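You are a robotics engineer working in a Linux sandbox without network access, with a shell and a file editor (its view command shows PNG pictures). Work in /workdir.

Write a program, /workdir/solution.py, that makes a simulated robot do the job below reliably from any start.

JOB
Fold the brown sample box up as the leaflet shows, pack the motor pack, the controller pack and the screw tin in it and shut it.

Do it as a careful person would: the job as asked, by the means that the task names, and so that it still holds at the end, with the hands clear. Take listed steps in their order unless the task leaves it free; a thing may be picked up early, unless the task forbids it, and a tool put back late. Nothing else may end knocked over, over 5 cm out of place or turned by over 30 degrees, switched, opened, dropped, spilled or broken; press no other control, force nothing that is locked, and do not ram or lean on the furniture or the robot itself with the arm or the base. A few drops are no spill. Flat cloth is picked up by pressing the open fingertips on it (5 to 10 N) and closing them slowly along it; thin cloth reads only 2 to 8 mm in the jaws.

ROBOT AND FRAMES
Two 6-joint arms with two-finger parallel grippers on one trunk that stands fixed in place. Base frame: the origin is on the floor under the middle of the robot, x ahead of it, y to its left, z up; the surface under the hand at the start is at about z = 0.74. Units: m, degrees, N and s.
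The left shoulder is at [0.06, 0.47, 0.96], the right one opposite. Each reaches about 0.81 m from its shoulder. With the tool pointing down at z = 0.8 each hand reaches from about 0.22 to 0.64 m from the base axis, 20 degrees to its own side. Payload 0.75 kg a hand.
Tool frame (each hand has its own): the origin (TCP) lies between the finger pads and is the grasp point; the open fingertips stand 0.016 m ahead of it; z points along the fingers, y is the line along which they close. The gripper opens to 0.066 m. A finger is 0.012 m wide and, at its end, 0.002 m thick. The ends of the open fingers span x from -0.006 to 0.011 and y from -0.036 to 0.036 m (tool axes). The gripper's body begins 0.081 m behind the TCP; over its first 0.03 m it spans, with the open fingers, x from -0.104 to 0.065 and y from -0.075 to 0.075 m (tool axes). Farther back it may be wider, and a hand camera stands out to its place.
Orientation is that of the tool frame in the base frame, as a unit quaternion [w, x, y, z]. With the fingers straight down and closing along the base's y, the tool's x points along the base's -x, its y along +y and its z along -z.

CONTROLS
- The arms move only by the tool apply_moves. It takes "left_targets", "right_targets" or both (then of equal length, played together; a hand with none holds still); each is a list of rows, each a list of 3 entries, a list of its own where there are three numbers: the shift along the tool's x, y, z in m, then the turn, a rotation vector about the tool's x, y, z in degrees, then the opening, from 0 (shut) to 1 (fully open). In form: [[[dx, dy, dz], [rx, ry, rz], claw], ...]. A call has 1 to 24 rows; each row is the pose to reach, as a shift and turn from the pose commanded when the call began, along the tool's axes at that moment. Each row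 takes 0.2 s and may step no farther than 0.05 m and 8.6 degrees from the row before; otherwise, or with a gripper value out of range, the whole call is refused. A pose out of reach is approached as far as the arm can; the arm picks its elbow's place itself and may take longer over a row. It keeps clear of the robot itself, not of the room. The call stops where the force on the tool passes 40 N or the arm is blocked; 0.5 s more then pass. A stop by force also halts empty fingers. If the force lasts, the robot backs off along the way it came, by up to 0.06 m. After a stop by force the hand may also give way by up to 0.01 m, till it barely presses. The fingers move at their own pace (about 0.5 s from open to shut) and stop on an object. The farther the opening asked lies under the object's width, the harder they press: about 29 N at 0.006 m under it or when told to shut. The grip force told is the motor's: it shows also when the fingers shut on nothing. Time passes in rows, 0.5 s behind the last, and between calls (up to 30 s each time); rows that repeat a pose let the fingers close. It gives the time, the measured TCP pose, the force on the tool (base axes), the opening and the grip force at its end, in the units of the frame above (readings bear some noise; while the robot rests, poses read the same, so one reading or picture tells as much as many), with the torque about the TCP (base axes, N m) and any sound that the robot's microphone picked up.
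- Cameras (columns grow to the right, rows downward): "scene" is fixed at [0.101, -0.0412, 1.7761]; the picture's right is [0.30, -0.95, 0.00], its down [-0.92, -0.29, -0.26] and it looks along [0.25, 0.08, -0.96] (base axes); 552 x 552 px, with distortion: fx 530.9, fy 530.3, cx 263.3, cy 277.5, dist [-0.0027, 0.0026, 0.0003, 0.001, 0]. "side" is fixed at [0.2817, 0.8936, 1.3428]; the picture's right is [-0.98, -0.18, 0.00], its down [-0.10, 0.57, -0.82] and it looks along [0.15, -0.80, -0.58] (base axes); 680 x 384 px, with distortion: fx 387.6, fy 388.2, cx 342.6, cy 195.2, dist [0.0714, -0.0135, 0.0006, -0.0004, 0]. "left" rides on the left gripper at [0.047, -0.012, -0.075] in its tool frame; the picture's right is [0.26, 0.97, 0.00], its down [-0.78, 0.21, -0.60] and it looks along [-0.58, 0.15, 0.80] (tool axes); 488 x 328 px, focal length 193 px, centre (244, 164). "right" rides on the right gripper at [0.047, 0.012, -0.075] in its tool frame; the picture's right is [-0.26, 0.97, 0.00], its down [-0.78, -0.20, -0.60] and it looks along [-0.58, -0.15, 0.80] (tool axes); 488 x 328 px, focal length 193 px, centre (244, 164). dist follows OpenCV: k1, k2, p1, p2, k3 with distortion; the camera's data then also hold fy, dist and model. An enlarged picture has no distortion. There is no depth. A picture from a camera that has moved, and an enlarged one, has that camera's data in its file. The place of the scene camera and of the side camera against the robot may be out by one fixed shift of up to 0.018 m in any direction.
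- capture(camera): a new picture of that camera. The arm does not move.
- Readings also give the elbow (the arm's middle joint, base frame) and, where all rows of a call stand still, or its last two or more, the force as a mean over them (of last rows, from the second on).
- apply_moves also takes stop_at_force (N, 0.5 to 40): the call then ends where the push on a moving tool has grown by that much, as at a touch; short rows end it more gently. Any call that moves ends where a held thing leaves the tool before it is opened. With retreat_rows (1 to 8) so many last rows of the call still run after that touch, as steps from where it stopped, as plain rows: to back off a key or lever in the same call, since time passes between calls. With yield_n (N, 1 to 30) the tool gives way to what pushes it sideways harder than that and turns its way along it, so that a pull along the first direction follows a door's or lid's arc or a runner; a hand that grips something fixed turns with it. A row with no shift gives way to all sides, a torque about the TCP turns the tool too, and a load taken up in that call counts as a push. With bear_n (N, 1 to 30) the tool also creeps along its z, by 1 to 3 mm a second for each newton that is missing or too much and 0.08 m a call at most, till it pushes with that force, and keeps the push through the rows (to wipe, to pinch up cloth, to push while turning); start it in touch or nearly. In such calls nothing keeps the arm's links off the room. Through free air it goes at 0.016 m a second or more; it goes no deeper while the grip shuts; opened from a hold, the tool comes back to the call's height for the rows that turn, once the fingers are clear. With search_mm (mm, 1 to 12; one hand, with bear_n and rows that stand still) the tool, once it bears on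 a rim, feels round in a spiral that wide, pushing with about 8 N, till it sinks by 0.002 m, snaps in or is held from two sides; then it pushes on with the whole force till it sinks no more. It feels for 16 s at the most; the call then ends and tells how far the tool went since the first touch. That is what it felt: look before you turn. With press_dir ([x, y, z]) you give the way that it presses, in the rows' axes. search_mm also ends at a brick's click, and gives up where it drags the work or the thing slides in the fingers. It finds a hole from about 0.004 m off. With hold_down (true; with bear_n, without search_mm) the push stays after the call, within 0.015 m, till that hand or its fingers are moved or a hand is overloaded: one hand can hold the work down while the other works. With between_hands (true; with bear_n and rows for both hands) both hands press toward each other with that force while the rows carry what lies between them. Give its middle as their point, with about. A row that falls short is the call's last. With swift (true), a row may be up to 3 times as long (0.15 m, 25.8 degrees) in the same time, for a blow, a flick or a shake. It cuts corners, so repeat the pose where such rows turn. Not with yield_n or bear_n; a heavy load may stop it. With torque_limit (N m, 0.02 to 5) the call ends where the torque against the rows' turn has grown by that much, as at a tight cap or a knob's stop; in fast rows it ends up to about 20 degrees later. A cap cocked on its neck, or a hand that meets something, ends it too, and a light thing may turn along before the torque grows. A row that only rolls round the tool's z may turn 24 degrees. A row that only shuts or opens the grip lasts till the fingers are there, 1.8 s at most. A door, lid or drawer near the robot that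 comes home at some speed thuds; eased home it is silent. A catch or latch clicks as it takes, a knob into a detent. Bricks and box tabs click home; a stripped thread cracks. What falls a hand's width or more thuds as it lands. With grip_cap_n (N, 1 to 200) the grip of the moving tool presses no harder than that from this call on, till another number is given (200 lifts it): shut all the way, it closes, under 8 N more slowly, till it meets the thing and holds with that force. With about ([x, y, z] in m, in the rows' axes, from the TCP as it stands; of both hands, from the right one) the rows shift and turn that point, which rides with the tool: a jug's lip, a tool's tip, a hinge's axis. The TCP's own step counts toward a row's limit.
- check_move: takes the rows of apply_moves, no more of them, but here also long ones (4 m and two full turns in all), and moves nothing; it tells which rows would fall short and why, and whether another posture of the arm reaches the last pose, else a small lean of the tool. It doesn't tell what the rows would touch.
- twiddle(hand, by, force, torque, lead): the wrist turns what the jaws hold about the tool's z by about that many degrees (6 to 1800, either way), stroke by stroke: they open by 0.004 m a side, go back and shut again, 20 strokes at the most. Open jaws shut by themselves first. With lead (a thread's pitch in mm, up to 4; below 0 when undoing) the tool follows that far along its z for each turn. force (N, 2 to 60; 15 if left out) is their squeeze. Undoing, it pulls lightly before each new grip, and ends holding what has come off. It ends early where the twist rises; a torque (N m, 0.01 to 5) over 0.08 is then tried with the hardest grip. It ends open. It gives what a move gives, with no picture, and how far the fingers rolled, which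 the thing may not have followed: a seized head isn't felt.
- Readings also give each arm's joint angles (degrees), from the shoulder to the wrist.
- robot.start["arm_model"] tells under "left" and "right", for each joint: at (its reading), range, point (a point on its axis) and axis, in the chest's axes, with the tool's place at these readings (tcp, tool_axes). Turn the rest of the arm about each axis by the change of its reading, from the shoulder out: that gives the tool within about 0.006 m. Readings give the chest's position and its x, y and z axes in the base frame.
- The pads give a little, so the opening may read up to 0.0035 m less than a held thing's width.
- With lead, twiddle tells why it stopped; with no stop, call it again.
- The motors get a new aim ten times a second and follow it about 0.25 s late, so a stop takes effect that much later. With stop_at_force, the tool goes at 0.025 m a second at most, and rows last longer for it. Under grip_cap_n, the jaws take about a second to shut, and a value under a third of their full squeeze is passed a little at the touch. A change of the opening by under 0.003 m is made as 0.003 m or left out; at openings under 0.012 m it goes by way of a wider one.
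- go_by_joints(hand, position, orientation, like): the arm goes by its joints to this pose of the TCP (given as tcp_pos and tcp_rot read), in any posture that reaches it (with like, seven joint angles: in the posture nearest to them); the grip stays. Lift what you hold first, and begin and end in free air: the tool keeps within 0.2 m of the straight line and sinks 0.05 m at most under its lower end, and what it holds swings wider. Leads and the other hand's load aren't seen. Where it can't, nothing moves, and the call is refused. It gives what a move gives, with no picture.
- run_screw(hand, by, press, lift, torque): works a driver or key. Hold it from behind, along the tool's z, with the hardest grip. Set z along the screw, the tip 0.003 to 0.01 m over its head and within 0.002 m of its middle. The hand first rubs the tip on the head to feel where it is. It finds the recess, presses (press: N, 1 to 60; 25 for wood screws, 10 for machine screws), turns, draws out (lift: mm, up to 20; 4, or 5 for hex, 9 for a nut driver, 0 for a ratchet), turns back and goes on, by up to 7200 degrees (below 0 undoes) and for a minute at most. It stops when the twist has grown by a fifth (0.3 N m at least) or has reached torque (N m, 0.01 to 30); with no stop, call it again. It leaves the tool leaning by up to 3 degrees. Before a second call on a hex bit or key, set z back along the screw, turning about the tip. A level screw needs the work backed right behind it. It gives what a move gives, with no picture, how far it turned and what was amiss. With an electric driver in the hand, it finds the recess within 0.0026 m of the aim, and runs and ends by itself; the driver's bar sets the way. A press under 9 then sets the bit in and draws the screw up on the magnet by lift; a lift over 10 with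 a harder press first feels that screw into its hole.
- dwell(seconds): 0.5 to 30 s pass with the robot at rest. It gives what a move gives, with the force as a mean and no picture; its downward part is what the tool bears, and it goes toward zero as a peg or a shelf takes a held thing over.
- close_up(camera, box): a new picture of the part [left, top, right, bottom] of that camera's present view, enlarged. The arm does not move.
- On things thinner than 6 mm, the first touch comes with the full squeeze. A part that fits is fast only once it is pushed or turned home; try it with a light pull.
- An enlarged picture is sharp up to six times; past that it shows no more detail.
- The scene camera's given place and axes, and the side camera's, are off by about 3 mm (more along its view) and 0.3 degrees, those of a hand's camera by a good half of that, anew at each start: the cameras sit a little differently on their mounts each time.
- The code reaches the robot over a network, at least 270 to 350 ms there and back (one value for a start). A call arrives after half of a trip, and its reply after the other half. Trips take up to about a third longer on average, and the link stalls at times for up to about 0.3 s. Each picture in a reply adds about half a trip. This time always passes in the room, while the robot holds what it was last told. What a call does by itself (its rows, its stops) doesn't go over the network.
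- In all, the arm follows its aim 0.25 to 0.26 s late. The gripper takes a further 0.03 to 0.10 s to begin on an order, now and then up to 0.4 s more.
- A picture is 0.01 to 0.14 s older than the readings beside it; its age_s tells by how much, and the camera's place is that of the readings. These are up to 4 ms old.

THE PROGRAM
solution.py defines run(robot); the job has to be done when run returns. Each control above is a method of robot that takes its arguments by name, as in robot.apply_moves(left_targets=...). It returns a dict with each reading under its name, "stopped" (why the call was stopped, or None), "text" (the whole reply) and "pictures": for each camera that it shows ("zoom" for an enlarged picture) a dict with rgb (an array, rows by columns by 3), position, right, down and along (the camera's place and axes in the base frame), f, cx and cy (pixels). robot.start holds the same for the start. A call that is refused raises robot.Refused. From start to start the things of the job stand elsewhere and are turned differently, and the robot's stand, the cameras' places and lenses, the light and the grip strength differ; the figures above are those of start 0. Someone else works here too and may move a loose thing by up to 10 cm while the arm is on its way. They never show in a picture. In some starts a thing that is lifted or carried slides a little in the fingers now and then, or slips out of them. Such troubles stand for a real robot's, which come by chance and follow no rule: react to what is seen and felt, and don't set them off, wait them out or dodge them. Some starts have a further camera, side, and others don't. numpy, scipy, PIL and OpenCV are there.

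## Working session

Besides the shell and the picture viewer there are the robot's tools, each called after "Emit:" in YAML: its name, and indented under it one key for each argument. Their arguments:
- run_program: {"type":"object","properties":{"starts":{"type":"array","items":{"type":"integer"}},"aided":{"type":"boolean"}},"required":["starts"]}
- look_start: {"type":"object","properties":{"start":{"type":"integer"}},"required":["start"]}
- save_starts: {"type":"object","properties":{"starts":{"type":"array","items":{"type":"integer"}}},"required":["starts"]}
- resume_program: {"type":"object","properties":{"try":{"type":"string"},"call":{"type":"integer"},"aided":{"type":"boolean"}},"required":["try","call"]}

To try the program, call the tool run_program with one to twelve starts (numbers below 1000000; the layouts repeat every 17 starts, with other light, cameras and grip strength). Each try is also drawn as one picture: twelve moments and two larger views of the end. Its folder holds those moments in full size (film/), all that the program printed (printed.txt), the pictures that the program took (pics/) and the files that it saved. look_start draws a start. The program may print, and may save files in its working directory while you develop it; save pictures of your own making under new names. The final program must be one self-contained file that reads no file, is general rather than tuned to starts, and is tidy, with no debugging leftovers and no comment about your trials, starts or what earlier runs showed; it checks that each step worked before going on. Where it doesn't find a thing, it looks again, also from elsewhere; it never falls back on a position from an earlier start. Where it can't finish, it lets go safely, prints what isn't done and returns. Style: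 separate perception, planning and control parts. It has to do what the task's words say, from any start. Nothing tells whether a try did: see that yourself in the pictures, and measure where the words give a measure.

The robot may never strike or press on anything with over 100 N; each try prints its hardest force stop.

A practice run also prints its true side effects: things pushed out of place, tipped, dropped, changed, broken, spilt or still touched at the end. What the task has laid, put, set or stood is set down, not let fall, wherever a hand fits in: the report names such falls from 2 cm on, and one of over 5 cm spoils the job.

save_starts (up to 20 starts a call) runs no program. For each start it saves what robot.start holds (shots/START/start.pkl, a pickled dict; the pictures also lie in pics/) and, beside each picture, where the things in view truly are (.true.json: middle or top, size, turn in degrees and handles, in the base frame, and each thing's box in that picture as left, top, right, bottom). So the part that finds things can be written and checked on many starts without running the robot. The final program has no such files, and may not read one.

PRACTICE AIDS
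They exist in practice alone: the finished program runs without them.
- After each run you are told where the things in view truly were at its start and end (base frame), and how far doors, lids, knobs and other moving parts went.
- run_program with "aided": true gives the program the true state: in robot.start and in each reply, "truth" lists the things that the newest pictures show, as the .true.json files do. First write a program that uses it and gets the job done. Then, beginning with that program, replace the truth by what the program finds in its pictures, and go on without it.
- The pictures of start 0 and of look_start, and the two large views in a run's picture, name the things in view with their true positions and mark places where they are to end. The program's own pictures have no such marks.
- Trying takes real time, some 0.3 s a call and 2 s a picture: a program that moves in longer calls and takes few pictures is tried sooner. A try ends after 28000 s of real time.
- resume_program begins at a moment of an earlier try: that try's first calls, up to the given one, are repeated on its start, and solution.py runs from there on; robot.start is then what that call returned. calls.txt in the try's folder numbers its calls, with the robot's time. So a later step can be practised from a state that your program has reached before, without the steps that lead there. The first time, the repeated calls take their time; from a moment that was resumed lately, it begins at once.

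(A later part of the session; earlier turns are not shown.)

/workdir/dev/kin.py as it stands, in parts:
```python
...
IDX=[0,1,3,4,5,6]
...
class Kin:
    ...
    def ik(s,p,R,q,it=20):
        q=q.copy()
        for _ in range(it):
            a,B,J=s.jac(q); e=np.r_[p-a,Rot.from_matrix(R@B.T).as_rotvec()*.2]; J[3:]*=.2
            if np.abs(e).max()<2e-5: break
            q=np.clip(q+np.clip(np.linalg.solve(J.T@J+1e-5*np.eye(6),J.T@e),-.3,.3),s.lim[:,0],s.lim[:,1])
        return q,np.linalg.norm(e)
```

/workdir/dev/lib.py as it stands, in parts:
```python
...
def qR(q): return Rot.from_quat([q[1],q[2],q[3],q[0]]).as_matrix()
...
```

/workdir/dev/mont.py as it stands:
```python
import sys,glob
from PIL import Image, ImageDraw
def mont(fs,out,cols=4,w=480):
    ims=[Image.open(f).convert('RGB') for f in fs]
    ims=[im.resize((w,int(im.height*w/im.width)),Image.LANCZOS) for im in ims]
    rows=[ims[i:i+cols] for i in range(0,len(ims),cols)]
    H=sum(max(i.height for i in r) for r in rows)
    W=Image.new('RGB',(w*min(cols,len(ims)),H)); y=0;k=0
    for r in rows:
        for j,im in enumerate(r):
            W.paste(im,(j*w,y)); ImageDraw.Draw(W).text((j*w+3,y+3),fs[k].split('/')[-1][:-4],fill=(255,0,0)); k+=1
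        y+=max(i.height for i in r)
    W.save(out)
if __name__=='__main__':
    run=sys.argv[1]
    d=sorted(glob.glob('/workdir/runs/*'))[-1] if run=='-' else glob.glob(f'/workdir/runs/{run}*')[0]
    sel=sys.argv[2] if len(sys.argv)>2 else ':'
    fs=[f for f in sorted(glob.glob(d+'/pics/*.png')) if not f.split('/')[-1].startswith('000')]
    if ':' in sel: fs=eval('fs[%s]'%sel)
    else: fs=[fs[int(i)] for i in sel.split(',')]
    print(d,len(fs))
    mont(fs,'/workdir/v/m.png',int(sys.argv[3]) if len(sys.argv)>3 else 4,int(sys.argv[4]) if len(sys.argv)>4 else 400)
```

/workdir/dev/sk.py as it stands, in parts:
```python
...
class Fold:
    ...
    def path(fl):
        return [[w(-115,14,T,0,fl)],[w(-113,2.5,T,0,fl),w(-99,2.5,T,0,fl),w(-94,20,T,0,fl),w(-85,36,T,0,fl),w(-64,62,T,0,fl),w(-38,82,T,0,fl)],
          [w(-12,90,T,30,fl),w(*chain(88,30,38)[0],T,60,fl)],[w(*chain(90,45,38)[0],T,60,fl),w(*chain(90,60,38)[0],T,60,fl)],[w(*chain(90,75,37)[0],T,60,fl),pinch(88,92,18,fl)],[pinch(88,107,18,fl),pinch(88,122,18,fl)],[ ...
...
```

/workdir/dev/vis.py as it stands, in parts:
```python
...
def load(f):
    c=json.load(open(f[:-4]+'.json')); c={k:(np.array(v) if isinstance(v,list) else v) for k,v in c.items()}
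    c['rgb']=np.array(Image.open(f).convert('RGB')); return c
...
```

Emit:
resume_program:
  try: "051_start0"
  call: 360
  aided: true

```text
start 0: the program ran to its end; ended at 965 s after 26 calls; force stops 0; side effects: screw tin was let fall 3 cm into its place; picture: runs/052_start0/film.png
truly, at the start (base frame, m): brown sample box middle [0.382, 0.159, 0.741], turned 25.0 degrees; motor pack middle [0.466, -0.169, 0.751], turned -46.0 degrees; brown sample box inside top [0.381, 0.16, 0.743], turned 25.0 degrees; controller pack middle [0.306, -0.26, 0.75], turned -6.0 degrees; screw tin middle [0.634, -0.077, 0.75], turned 50.0 degrees; brown sample box left front ear middle [0.32, 0.017, 0.741], turned to -0.0 degrees (shut 90.0, open 0.0); brown sample box left side middle [0.276, 0.11, 0.741], turned to 0.0 degrees (shut 90.0, open 0.0); brown sample box front wall middle [0.424, 0.067, 0.741], turned to -0.0 degrees (shut 90.0, open 0.0); brown sample box wall top middle [0.436, 0.041, 0.741], turned to -0.0 degrees (shut 90.0, open 0.0); brown sample box inner wall middle [0.448, 0.016, 0.741], turned to -0.0 degrees (shut 90.0, open 0.0); brown sample box left back ear middle [0.234, 0.201, 0.741], turned to 0.0 degrees (shut 90.0, open 0.0); brown sample box back wall middle [0.339, 0.25, 0.741], turned to -0.0 degrees (shut 90.0, open 0.0); brown sample box right front ear middle [0.53, 0.114, 0.741], turned to -0.0 degrees (shut 90.0, open 0.0); brown sample box right side middle [0.487, 0.207, 0.741], turned to 0.0 degrees (shut 90.0, open 0.0); brown sample box right back ear middle [0.445, 0.299, 0.741], turned to 0.0 degrees (shut 90.0, open 0.0); brown sample box left lid wing middle [0.202, 0.296, 0.741], turned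 to 0.0 degrees (shut 90.0, open 0.0)
truly, at the end (base frame, m): brown sample box middle [0.395, -0.023, 0.741], turned -9.0 degrees; motor pack middle [0.36, 0.005, 0.754], turned -101.0 degrees; brown sample box inside top [0.395, -0.021, 0.743], turned -9.0 degrees; controller pack middle [0.441, -0.029, 0.753], turned -100.0 degrees; screw tin middle [0.455, -0.133, 0.75], turned 49.0 degrees; brown sample box wall top middle [0.384, -0.095, 0.791], turned to 85.0 degrees (shut 90.0, open 0.0); brown sample box front wall middle [0.383, -0.098, 0.766], turned to 89.4 degrees (shut 90.0, open 0.0); brown sample box left front ear middle [0.322, -0.085, 0.766], turned to 89.6 degrees (shut 90.0, open 0.0); brown sample box inner wall middle [0.384, -0.091, 0.767], turned to 94.1 degrees (shut 90.0, open 0.0); brown sample box left side middle [0.305, -0.008, 0.766], turned to 90.0 degrees (shut 90.0, open 0.0); brown sample box right side middle [0.486, -0.037, 0.766], turned to 89.0 degrees (shut 90.0, open 0.0); brown sample box lid flap middle [0.414, 0.096, 0.933], turned to 57.5 degrees (shut 90.0, open 0.0); brown sample box left lid wing middle [0.326, 0.094, 0.855], turned to 90.7 degrees (shut 90.0, open 0.0); brown sample box lid middle [0.414, 0.098, 0.849], turned to 30.9 degrees (shut 90.0, open 0.0); brown sample box left back ear middle [0.343, 0.06, 0.766], turned to 89.7 degrees (shut 90.0, open 0.0); brown sample box right lid wing middle [0.496, 0.067, 0.855], turned to 94.8 degrees (shut 90.0, open 0.0)
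truly, parts that move: brown sample box left front ear turns from 90 (shut) to 0 (open) degrees: -0 at the start, -0 to 89.6 on the way, 89.6 at the end; brown sample box left side turns from 90 (shut) to 0 (open) degrees: 0 at the start, 0 to 91.6 on the way, 90 at the end; brown sample box front wall turns from 90 (shut) to 0 (open) degrees: -0 at the start, -0 to 90.6 on the way, 89.4 at the end; brown sample box wall top turns from 90 (shut) to 0 (open) degrees: -0 at the start, -0 to 85.6 on the way, 85 at the end; brown sample box inner wall turns from 90 (shut) to 0 (open) degrees: -0 at the start, -0 to 95 on the way, 94.1 at the end; brown sample box left back ear turns from 90 (shut) to 0 (open) degrees: 0 at the start, 0 to 168.7 on the way, 89.7 at the end; brown sample box back wall turns from 90 (shut) to 0 (open) degrees: -0 at the start, -0.1 to 90.5 on the way, 48.7 at the end; brown sample box right front ear turns from 90 (shut) to 0 (open) degrees: -0 at the start, -0 to 89.6 on the way, 89.6 at the end
chose (0, 0) 25
chose (0, 0) 36
363 stop (array([-0.5, -1.1, -3.2]), array([-2., -2.,  3.])) None [] box [0.395, -0.011, 0.741] -9.0 t0 BW=16 LBE=93 Lw=91 lid=18 flap=42? RBE=87 Rw=95?
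366 up (array([6.2, 1.9, 8.2]), array([ 0.,  2., -2.])) None [] box [0.395, -0.01, 0.741] -9.0 t0 BW=47 LBE=93? Lw=91 lid=37 flap=42 RBE=87? Rw=95
367 wall (array([10.8, -0.9, 13.6]), array([-2.,  4.,  4.])) None [] box [0.395, -0.01, 0.741] -9.0 t0 BW=84 LBE=93 Lw=91 lid=30 flap=42? RBE=89 Rw=95
368 wings (array([ 9.7, -1.2, 12.1]), array([-0.,  3., -3.])) None [] box [0.394, -0.01, 0.741] -9.0 t0 BW=90 LBE=93 Lw=91 lid=43 flap=42? RBE=90 Rw=95
370 over (array([-1.2, -0.7, -2.9]), array([-2., -2.,  1.])) None [] box [0.393, -0.017, 0.741] -9.0 t0 BW=90 LBE=93 Lw=91 lid=38 flap=42 RBE=90 Rw=95
371 flap1 (array([ 9.3, -3.5, 15.7]), array([ 0.,  0., -2.])) (array([-0. , -1.1, -2.8]), array([1., 1., 2.])) None [] box [0.393, -0.018, 0.741] -9.0 t0 BW=90 LBE=93 Lw=91 lid=40 flap=42 RBE=90 Rw=95
372 flap2 (array([ 9.4, -4.2, 16.2]), array([-2.,  3.,  2.])) (array([-2.4,  3.3,  1. ]), array([-2., -2.,  2.])) None [] box [0.393, -0.019, 0.741] -9.0 t0 BW=90 LBE=93 Lw=91 lid=43 flap=42 RBE=90 Rw=95
374 in (array([ 9.5, -5.6, 17.2]), array([-3.,  3.,  3.])) (array([-1.7,  5.3,  2.1]), array([0., 1., 1.])) None [] box [0.393, -0.019, 0.741] -9.0 t0 BW=90 LBE=93 Lw=91 lid=51 flap=42 RBE=90 Rw=95
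375 top (array([  3.9, -15. ,  -9.2]), array([ -3., -11.,  -2.])) None [] box [0.4, -0.022, 0.741] -8.0 t0 BW=90 LBE=93 Lw=91 lid=40 flap=96 RBE=90 Rw=95
376 home (array([15. , -2.6, 17.8]), array([1., 2., 4.])) (array([ -1.4, -12.2, -16.5]), array([ 1., -2.,  8.])) None [] box [0.398, -0.019, 0.741] -10.0 t0 BW=84 LBE=93 Lw=91 lid=65 flap=107 RBE=89 Rw=95
377 leftoff (array([10.4, -1.1, 11.9]), array([ 4., -3., -1.])) None [] box [0.398, -0.019, 0.741] -9.0 t0 BW=85 LBE=90 Lw=91? lid=54 flap=65 RBE=89 Rw=95
378 ease (array([-0.3, -5.3, -3.8]), array([ 1., -0., -2.])) None [] box [0.397, -0.019, 0.741] -10.0 t0 BW=78 LBE=90 Lw=91 lid=50 flap=64 RBE=89 Rw=95
379 off (array([ 1.1, -2.7, -2.3]), array([-1.,  0., -3.])) None [] box [0.397, -0.019, 0.741] -10.0 t0 BW=78 LBE=90 Lw=91 lid=49 flap=58 RBE=89 Rw=95
384 frame [ 0.3953 -0.0226] -9.1 box [0.395, -0.023, 0.741] -9.0 t0 BW=49? FW=89 IW=94 LBE=90 LFE=90 Lw=91 LS=90 lid=31 flap=58 RBE=87? RFE=90? Rw=95 RS=89 WT=85
```

```bash
cd /workdir; cut -c1-230 runs/052*/printed.txt | head -8; python3 dev/mont.py - -5: 3 560
```

```text
chose (0, 0) 25
chose (0, 0) 36
363 stop (array([-0.5, -1.1, -3.2]), array([-2., -2.,  3.])) None [] box [0.395, -0.011, 0.741] -9.0 t0 BW=16 LBE=93 Lw=91 lid=18 flap=42? RBE=87 Rw=95?
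366 up (array([6.2, 1.9, 8.2]), array([ 0.,  2., -2.])) None [] box [0.395, -0.01, 0.741] -9.0 t0 BW=47 LBE=93? Lw=91 lid=37 flap=42 RBE=87? Rw=95
367 wall (array([10.8, -0.9, 13.6]), array([-2.,  4.,  4.])) None [] box [0.395, -0.01, 0.741] -9.0 t0 BW=84 LBE=93 Lw=91 lid=30 flap=42? RBE=89 Rw=95
368 wings (array([ 9.7, -1.2, 12.1]), array([-0.,  3., -3.])) None [] box [0.394, -0.01, 0.741] -9.0 t0 BW=90 LBE=93 Lw=91 lid=43 flap=42? RBE=90 Rw=95
370 over (array([-1.2, -0.7, -2.9]), array([-2., -2.,  1.])) None [] box [0.393, -0.017, 0.741] -9.0 t0 BW=90 LBE=93 Lw=91 lid=38 flap=42 RBE=90 Rw=95
371 flap1 (array([ 9.3, -3.5, 15.7]), array([ 0.,  0., -2.])) (array([-0. , -1.1, -2.8]), array([1., 1., 2.])) None [] box [0.393, -0.018, 0.741] -9.0 t0 BW=90 LBE=93 Lw=91 lid=40 flap=42 RBE=90 Rw=95
/workdir/runs/052_start0 5
```

View /workdir/v/m.png

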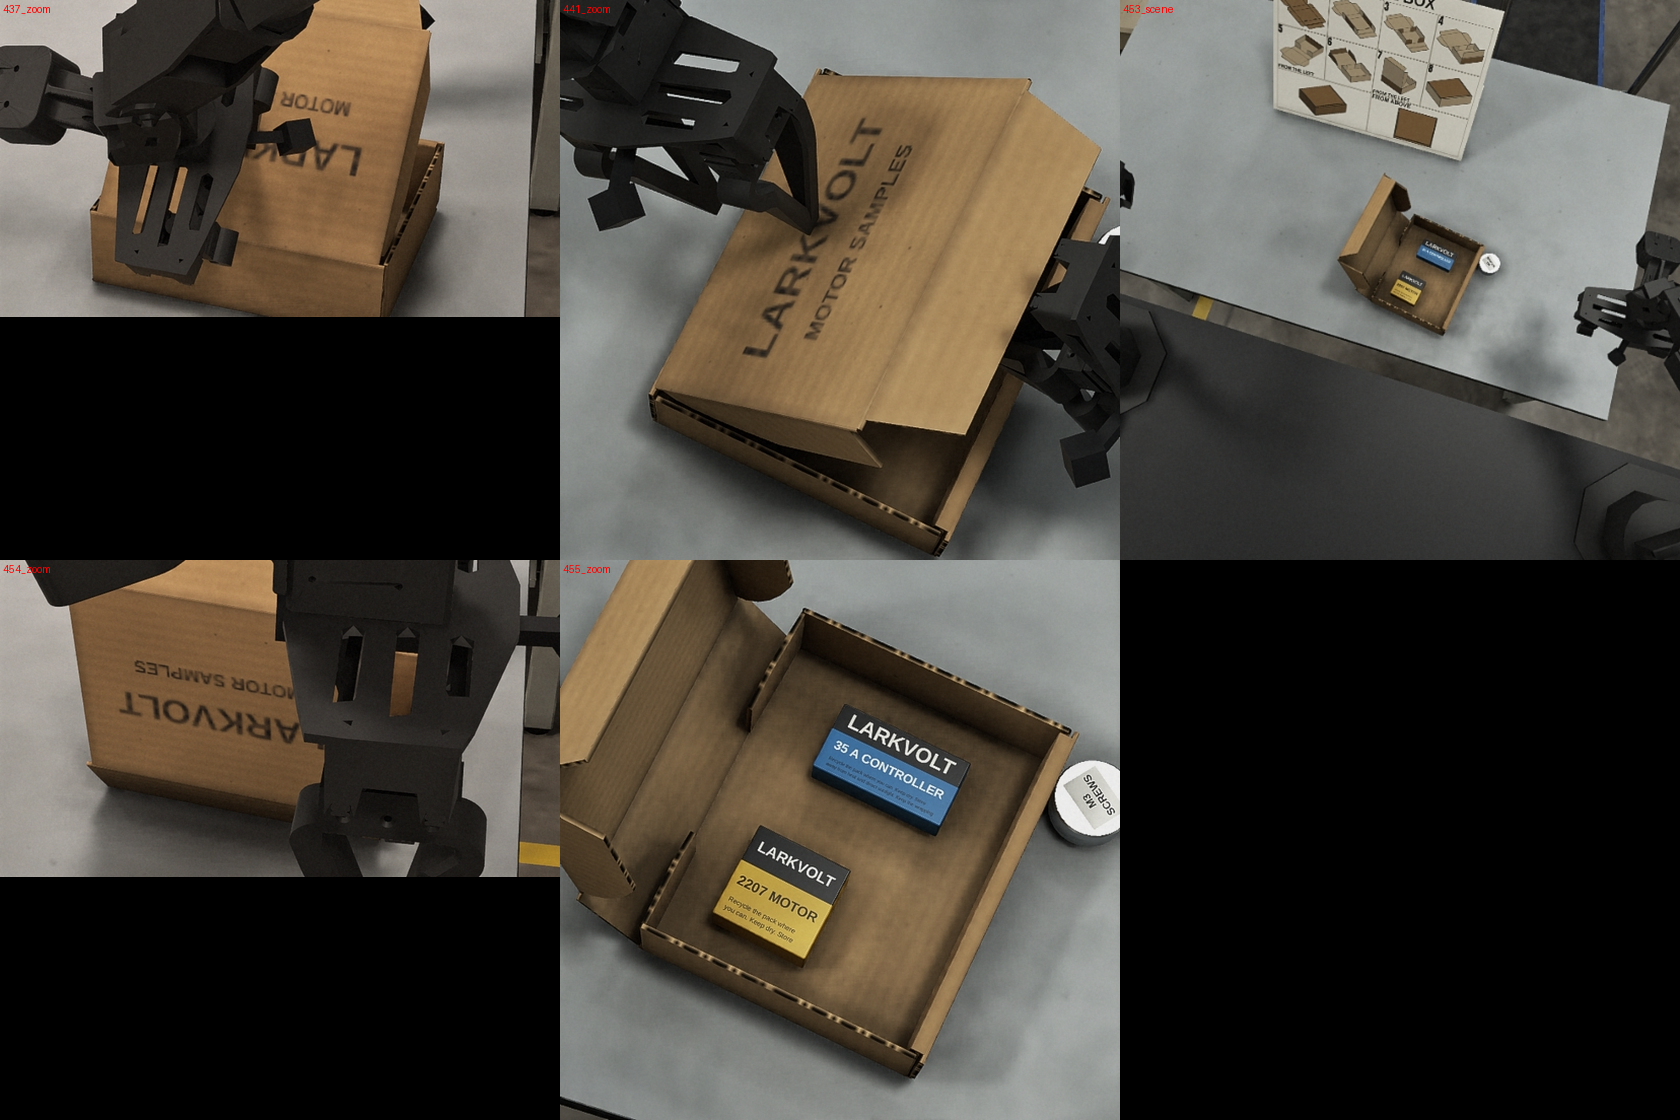

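```bash
cd /workdir; cat > /tmp/je.py <<'E'
import sys,pickle; sys.path.insert(0,'/workdir/dev')
from core import *
st=pickle.load(open(f'/workdir/runs/{sys.argv[1]}/state.pkl','rb')); h=sys.argv[2]
for n in range(int(sys.argv[3]),int(sys.argv[4])):
    arm,mem,tr=pickle.loads(st[n]); a=arm[h]; L=mem['last']; q=np.radians(np.array(L[h+'_joint angles'])[IDX])
    mq=a.K.ik(np.array(L[h+'_tcp_pos']),qR(L[h+'_tcp_rot']),q)[0]; qc=a.K.ik(*a.cmd,a.q)[0]
    print(n,'q',np.degrees(a.q).round(),'err',np.degrees(mq-a.q).round(2),'m-cmd',np.degrees(mq-qc).round(2),'lag',np.degrees(a.lag[:3]).round(2),'s',a.s.round(1),'jr-mq',np.degrees(q-mq).round(1))
E
python3 /tmp/je.py 052_start0 left 360 378; cat runs/052_start0/calls.txt | tail -28 | cut -c1-110
```

```text
360 q [ -1. -22. 119.   2.  83.   2.] err [-2.11 -0.88  1.38  2.16 -0.55 -1.64] m-cmd [-1.25 -1.27  1.36  2.06 -0.69 -1.34] lag [-0.61  1.15  0.22] s [-1. -1.  1.  1.  1. -1.] jr-mq [-0.  -0.   0.1 -0.  -0.2  0. ]
361 q [ -1. -22. 119.   2.  83.   2.] err [-2.01 -0.79  1.47  2.04 -0.64 -1.42] m-cmd [-1.15 -1.17  1.45  1.94 -0.78 -1.12] lag [-0.61  1.15  0.22] s [-1. -1.  1.  1.  1. -1.] jr-mq [-0.  -0.   0.  -0.  -0.1 -0. ]
362 q [ -1. -22. 119.   2.  83.   2.] err [-2.02 -0.82  1.51  2.04 -0.65 -1.42] m-cmd [-1.16 -1.21  1.5   1.94 -0.79 -1.12] lag [-0.61  1.15  0.22] s [-1. -1.  1.  1.  1. -1.] jr-mq [-0.  -0.  -0.  -0.  -0.1 -0. ]
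363 q [ -1. -22. 119.   2.  83.   2.] err [-1.99 -0.84  1.53  2.04 -0.65 -1.4 ] m-cmd [-1.13 -1.23  1.51  1.94 -0.79 -1.1 ] lag [-0.61  1.15  0.22] s [-1. -1.  1.  1.  1. -1.] jr-mq [-0.   0.  -0.  -0.  -0.1 -0. ]
364 q [ -6.  38. 103.  66.  81. -50.] err [-0.13  0.12  0.43  1.49  0.7  -0.91] m-cmd [ 0.23 -0.6   0.98  1.39  0.56 -0.61] lag [-0.61  1.15  0.22] s [ 1.  1. -1.  1.  1. -1.] jr-mq [-0.  -0.   0.1 -0.  -0.  -0.1]
365 q [  3.  43. 104.  73.  74. -54.] err [ 0.24  0.3   0.26  1.79  1.   -1.46] m-cmd [ 0.6  -0.41 -0.04  1.69  1.14 -1.16] lag [-0.61  1.15  0.22] s [ 1.  1.  1.  1. -1. -1.] jr-mq [ 0.1 -0.   0.   0.1 -0.1 -0.1]
366 q [ 21.  33. 104.  83.  65. -41.] err [-0.63 -0.64  0.1   1.27  0.24 -1.11] m-cmd [-0.07  0.26  0.92  1.17  0.38 -1.41] lag [-0.8   0.91  0.01] s [ 1. -1. -1.  1. -1.  1.] jr-mq [-0.  -0.   0.   0.1 -0.  -0. ]
367 q [ 29.  45.  98.  92.  59. -47.] err [-0.54 -1.02 -0.41  1.28  0.13 -0.65] m-cmd [-0.28 -1.43  0.43  1.13  0.2  -0.35] lag [-0.8   0.91  0.01] s [ 1.  1. -1.  1. -1. -1.] jr-mq [ 0.   0.1 -0.1 -0.1  0.1  0.1]
368 q [ 36.  39.  92.  62.  45. -14.] err [-0.6  -0.95 -0.3   1.2  -0.34 -0.42] m-cmd [-0.35  0.16  0.67  1.19 -0.25 -0.73] lag [-0.8   0.91  0.01] s [ 1. -1. -1. -1. -1.  1.] jr-mq [-0.  -0.   0.1  0.2 -0.  -0.1]
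369 q [ 36.  39.  92.  62.  45. -14.] err [-0.6  -0.95 -0.3   1.2  -0.34 -0.42] m-cmd [-0.35  0.16  0.67  1.19 -0.25 -0.73] lag [-0.8   0.91  0.01] s [ 1. -1. -1. -1. -1.  1.] jr-mq [-0.  -0.   0.1  0.2 -0.  -0.1]
370 q [ 36.  39.  92.  62.  45. -14.] err [-0.25 -1.19 -0.48  1.07 -0.5  -0.37] m-cmd [ 0.01 -0.08  0.48  1.06 -0.41 -0.67] lag [-0.8   0.91  0.01] s [ 1. -1. -1. -1. -1.  1.] jr-mq [-0.1  0.   0.   0.2  0.  -0.1]
371 q [38. 39. 91. 55. 44. -7.] err [-0.55 -1.1  -0.64  1.29  0.07 -0.63] m-cmd [-0.29  0.03  0.35  1.27  0.18 -0.94] lag [-0.8   0.91  0.01] s [ 1. -1. -1. -1. -1.  1.] jr-mq [-0.  -0.   0.   0.  -0.  -0.1]
372 q [39. 39. 89. 49. 44. -1.] err [-0.52 -1.22 -0.47  1.57 -0.29 -0.76] m-cmd [-0.26 -0.91  0.53  1.54 -0.17 -1.07] lag [-0.8   0.91  0.01] s [ 1.   0.1 -1.  -1.  -1.   1. ] jr-mq [-0.1  0.   0.   0.   0.  -0. ]
373 q [39. 39. 89. 49. 44. -1.] err [-0.52 -1.22 -0.47  1.57 -0.29 -0.76] m-cmd [-0.26 -0.91  0.53  1.54 -0.17 -1.07] lag [-0.8   0.91  0.01] s [ 1.   0.1 -1.  -1.  -1.   1. ] jr-mq [-0.1  0.   0.   0.   0.  -0. ]
374 q [41. 40. 85. 37. 46. 11.] err [-0.45 -1.09 -1.08  0.9   0.11  0.16] m-cmd [-0.19 -1.44 -0.06  0.86  0.   -0.15] lag [-0.8   0.91  0.01] s [ 1.  1. -1. -1.  1.  1.] jr-mq [-0.  -0.1 -0.  -0.  -0.  -0.1]
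375 q [41. 40. 85. 37. 46. 11.] err [-1.39 -1.63 -1.38  0.98  0.58  0.09] m-cmd [-1.13 -1.99 -0.36  0.94  0.46 -0.22] lag [-0.8   0.91  0.01] s [ 1.  1. -1. -1.  1.  1.] jr-mq [-0.  -0.  -0.  -0.1  0.   0.1]
376 q [44. 41. 80. 25. 49. 22.] err [-1.01 -1.12 -1.22  0.46 -0.12  0.03] m-cmd [-0.45 -1.5  -0.3   0.56 -0.26 -0.27] lag [-0.8   0.91  0.01] s [ 1.  1. -1. -1.  1.  1.] jr-mq [-0.   0.  -0.1  0.   0.1 -0.2]
377 q [39. 36. 88. 46. 46.  3.] err [-0.75 -0.59 -1.06  0.4   0.25 -0.09] m-cmd [ 0.3   0.51 -0.95  0.3   0.39  0.21] lag [-0.8   0.91  0.01] s [-1. -1.  1.  1. -1. -1.] jr-mq [-0.  0.  0. -0.  0. -0.]
359 905.2 s capture
360 905.7 s close_up
361 909.1 s apply_moves
362 910.7 s apply_moves
363 912.2 s apply_moves
364 915.6 s apply_moves
365 917.1 s apply_moves
366 922.6 s apply_moves
367 926.1 s apply_moves
368 928.6 s apply_moves
369 929.1 s close_up
370 934.6 s apply_moves
371 936.7 s apply_moves
372 938.4 s apply_moves
373 938.7 s close_up
374 940.6 s apply_moves
375 943.9 s apply_moves
376 946.5 s apply_moves
377 948.3 s apply_moves
378 949.8 s apply_moves
379 951.9 s apply_moves
380 952.9 s apply_moves
381 957.1 s apply_moves
382 959.8 s apply_moves
383 963.7 s dwell
384 964.0 s capture
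385 964.5 s close_up
386 965.1 s close_up
```

```bash
cd /workdir; ls; ls runs | tail -5; wc -l dev/*.py solution.py; cat solution.py
```

```text
dev
pics
runs
shots
solution.py
start0
tools_truth.py
v
048_start0
049_start0
050_start0
051_start0
052_start0
   29 dev/chain2d.py
  169 dev/core.py
   32 dev/dry.py
   25 dev/kin.py
  104 dev/lib.py
   22 dev/mont.py
   49 dev/outline.py
  337 dev/sk.py
   16 dev/vis.py
    5 solution.py
  788 total
import sys; sys.path.insert(0,'/workdir/dev')
from sk import *
def run(robot):
    b=Bot(robot,('051_start0',360)); F=b.mem['F']
    shut(b,F,18,19,41); park(b,'left'); park(b,'right'); b.call('dwell',seconds=3); F=locate(b); b.zoom_at('side',F.P([0,0,.04]),.14); b.zoom_at('scene',F.P([0,0,.04]),.14)
```

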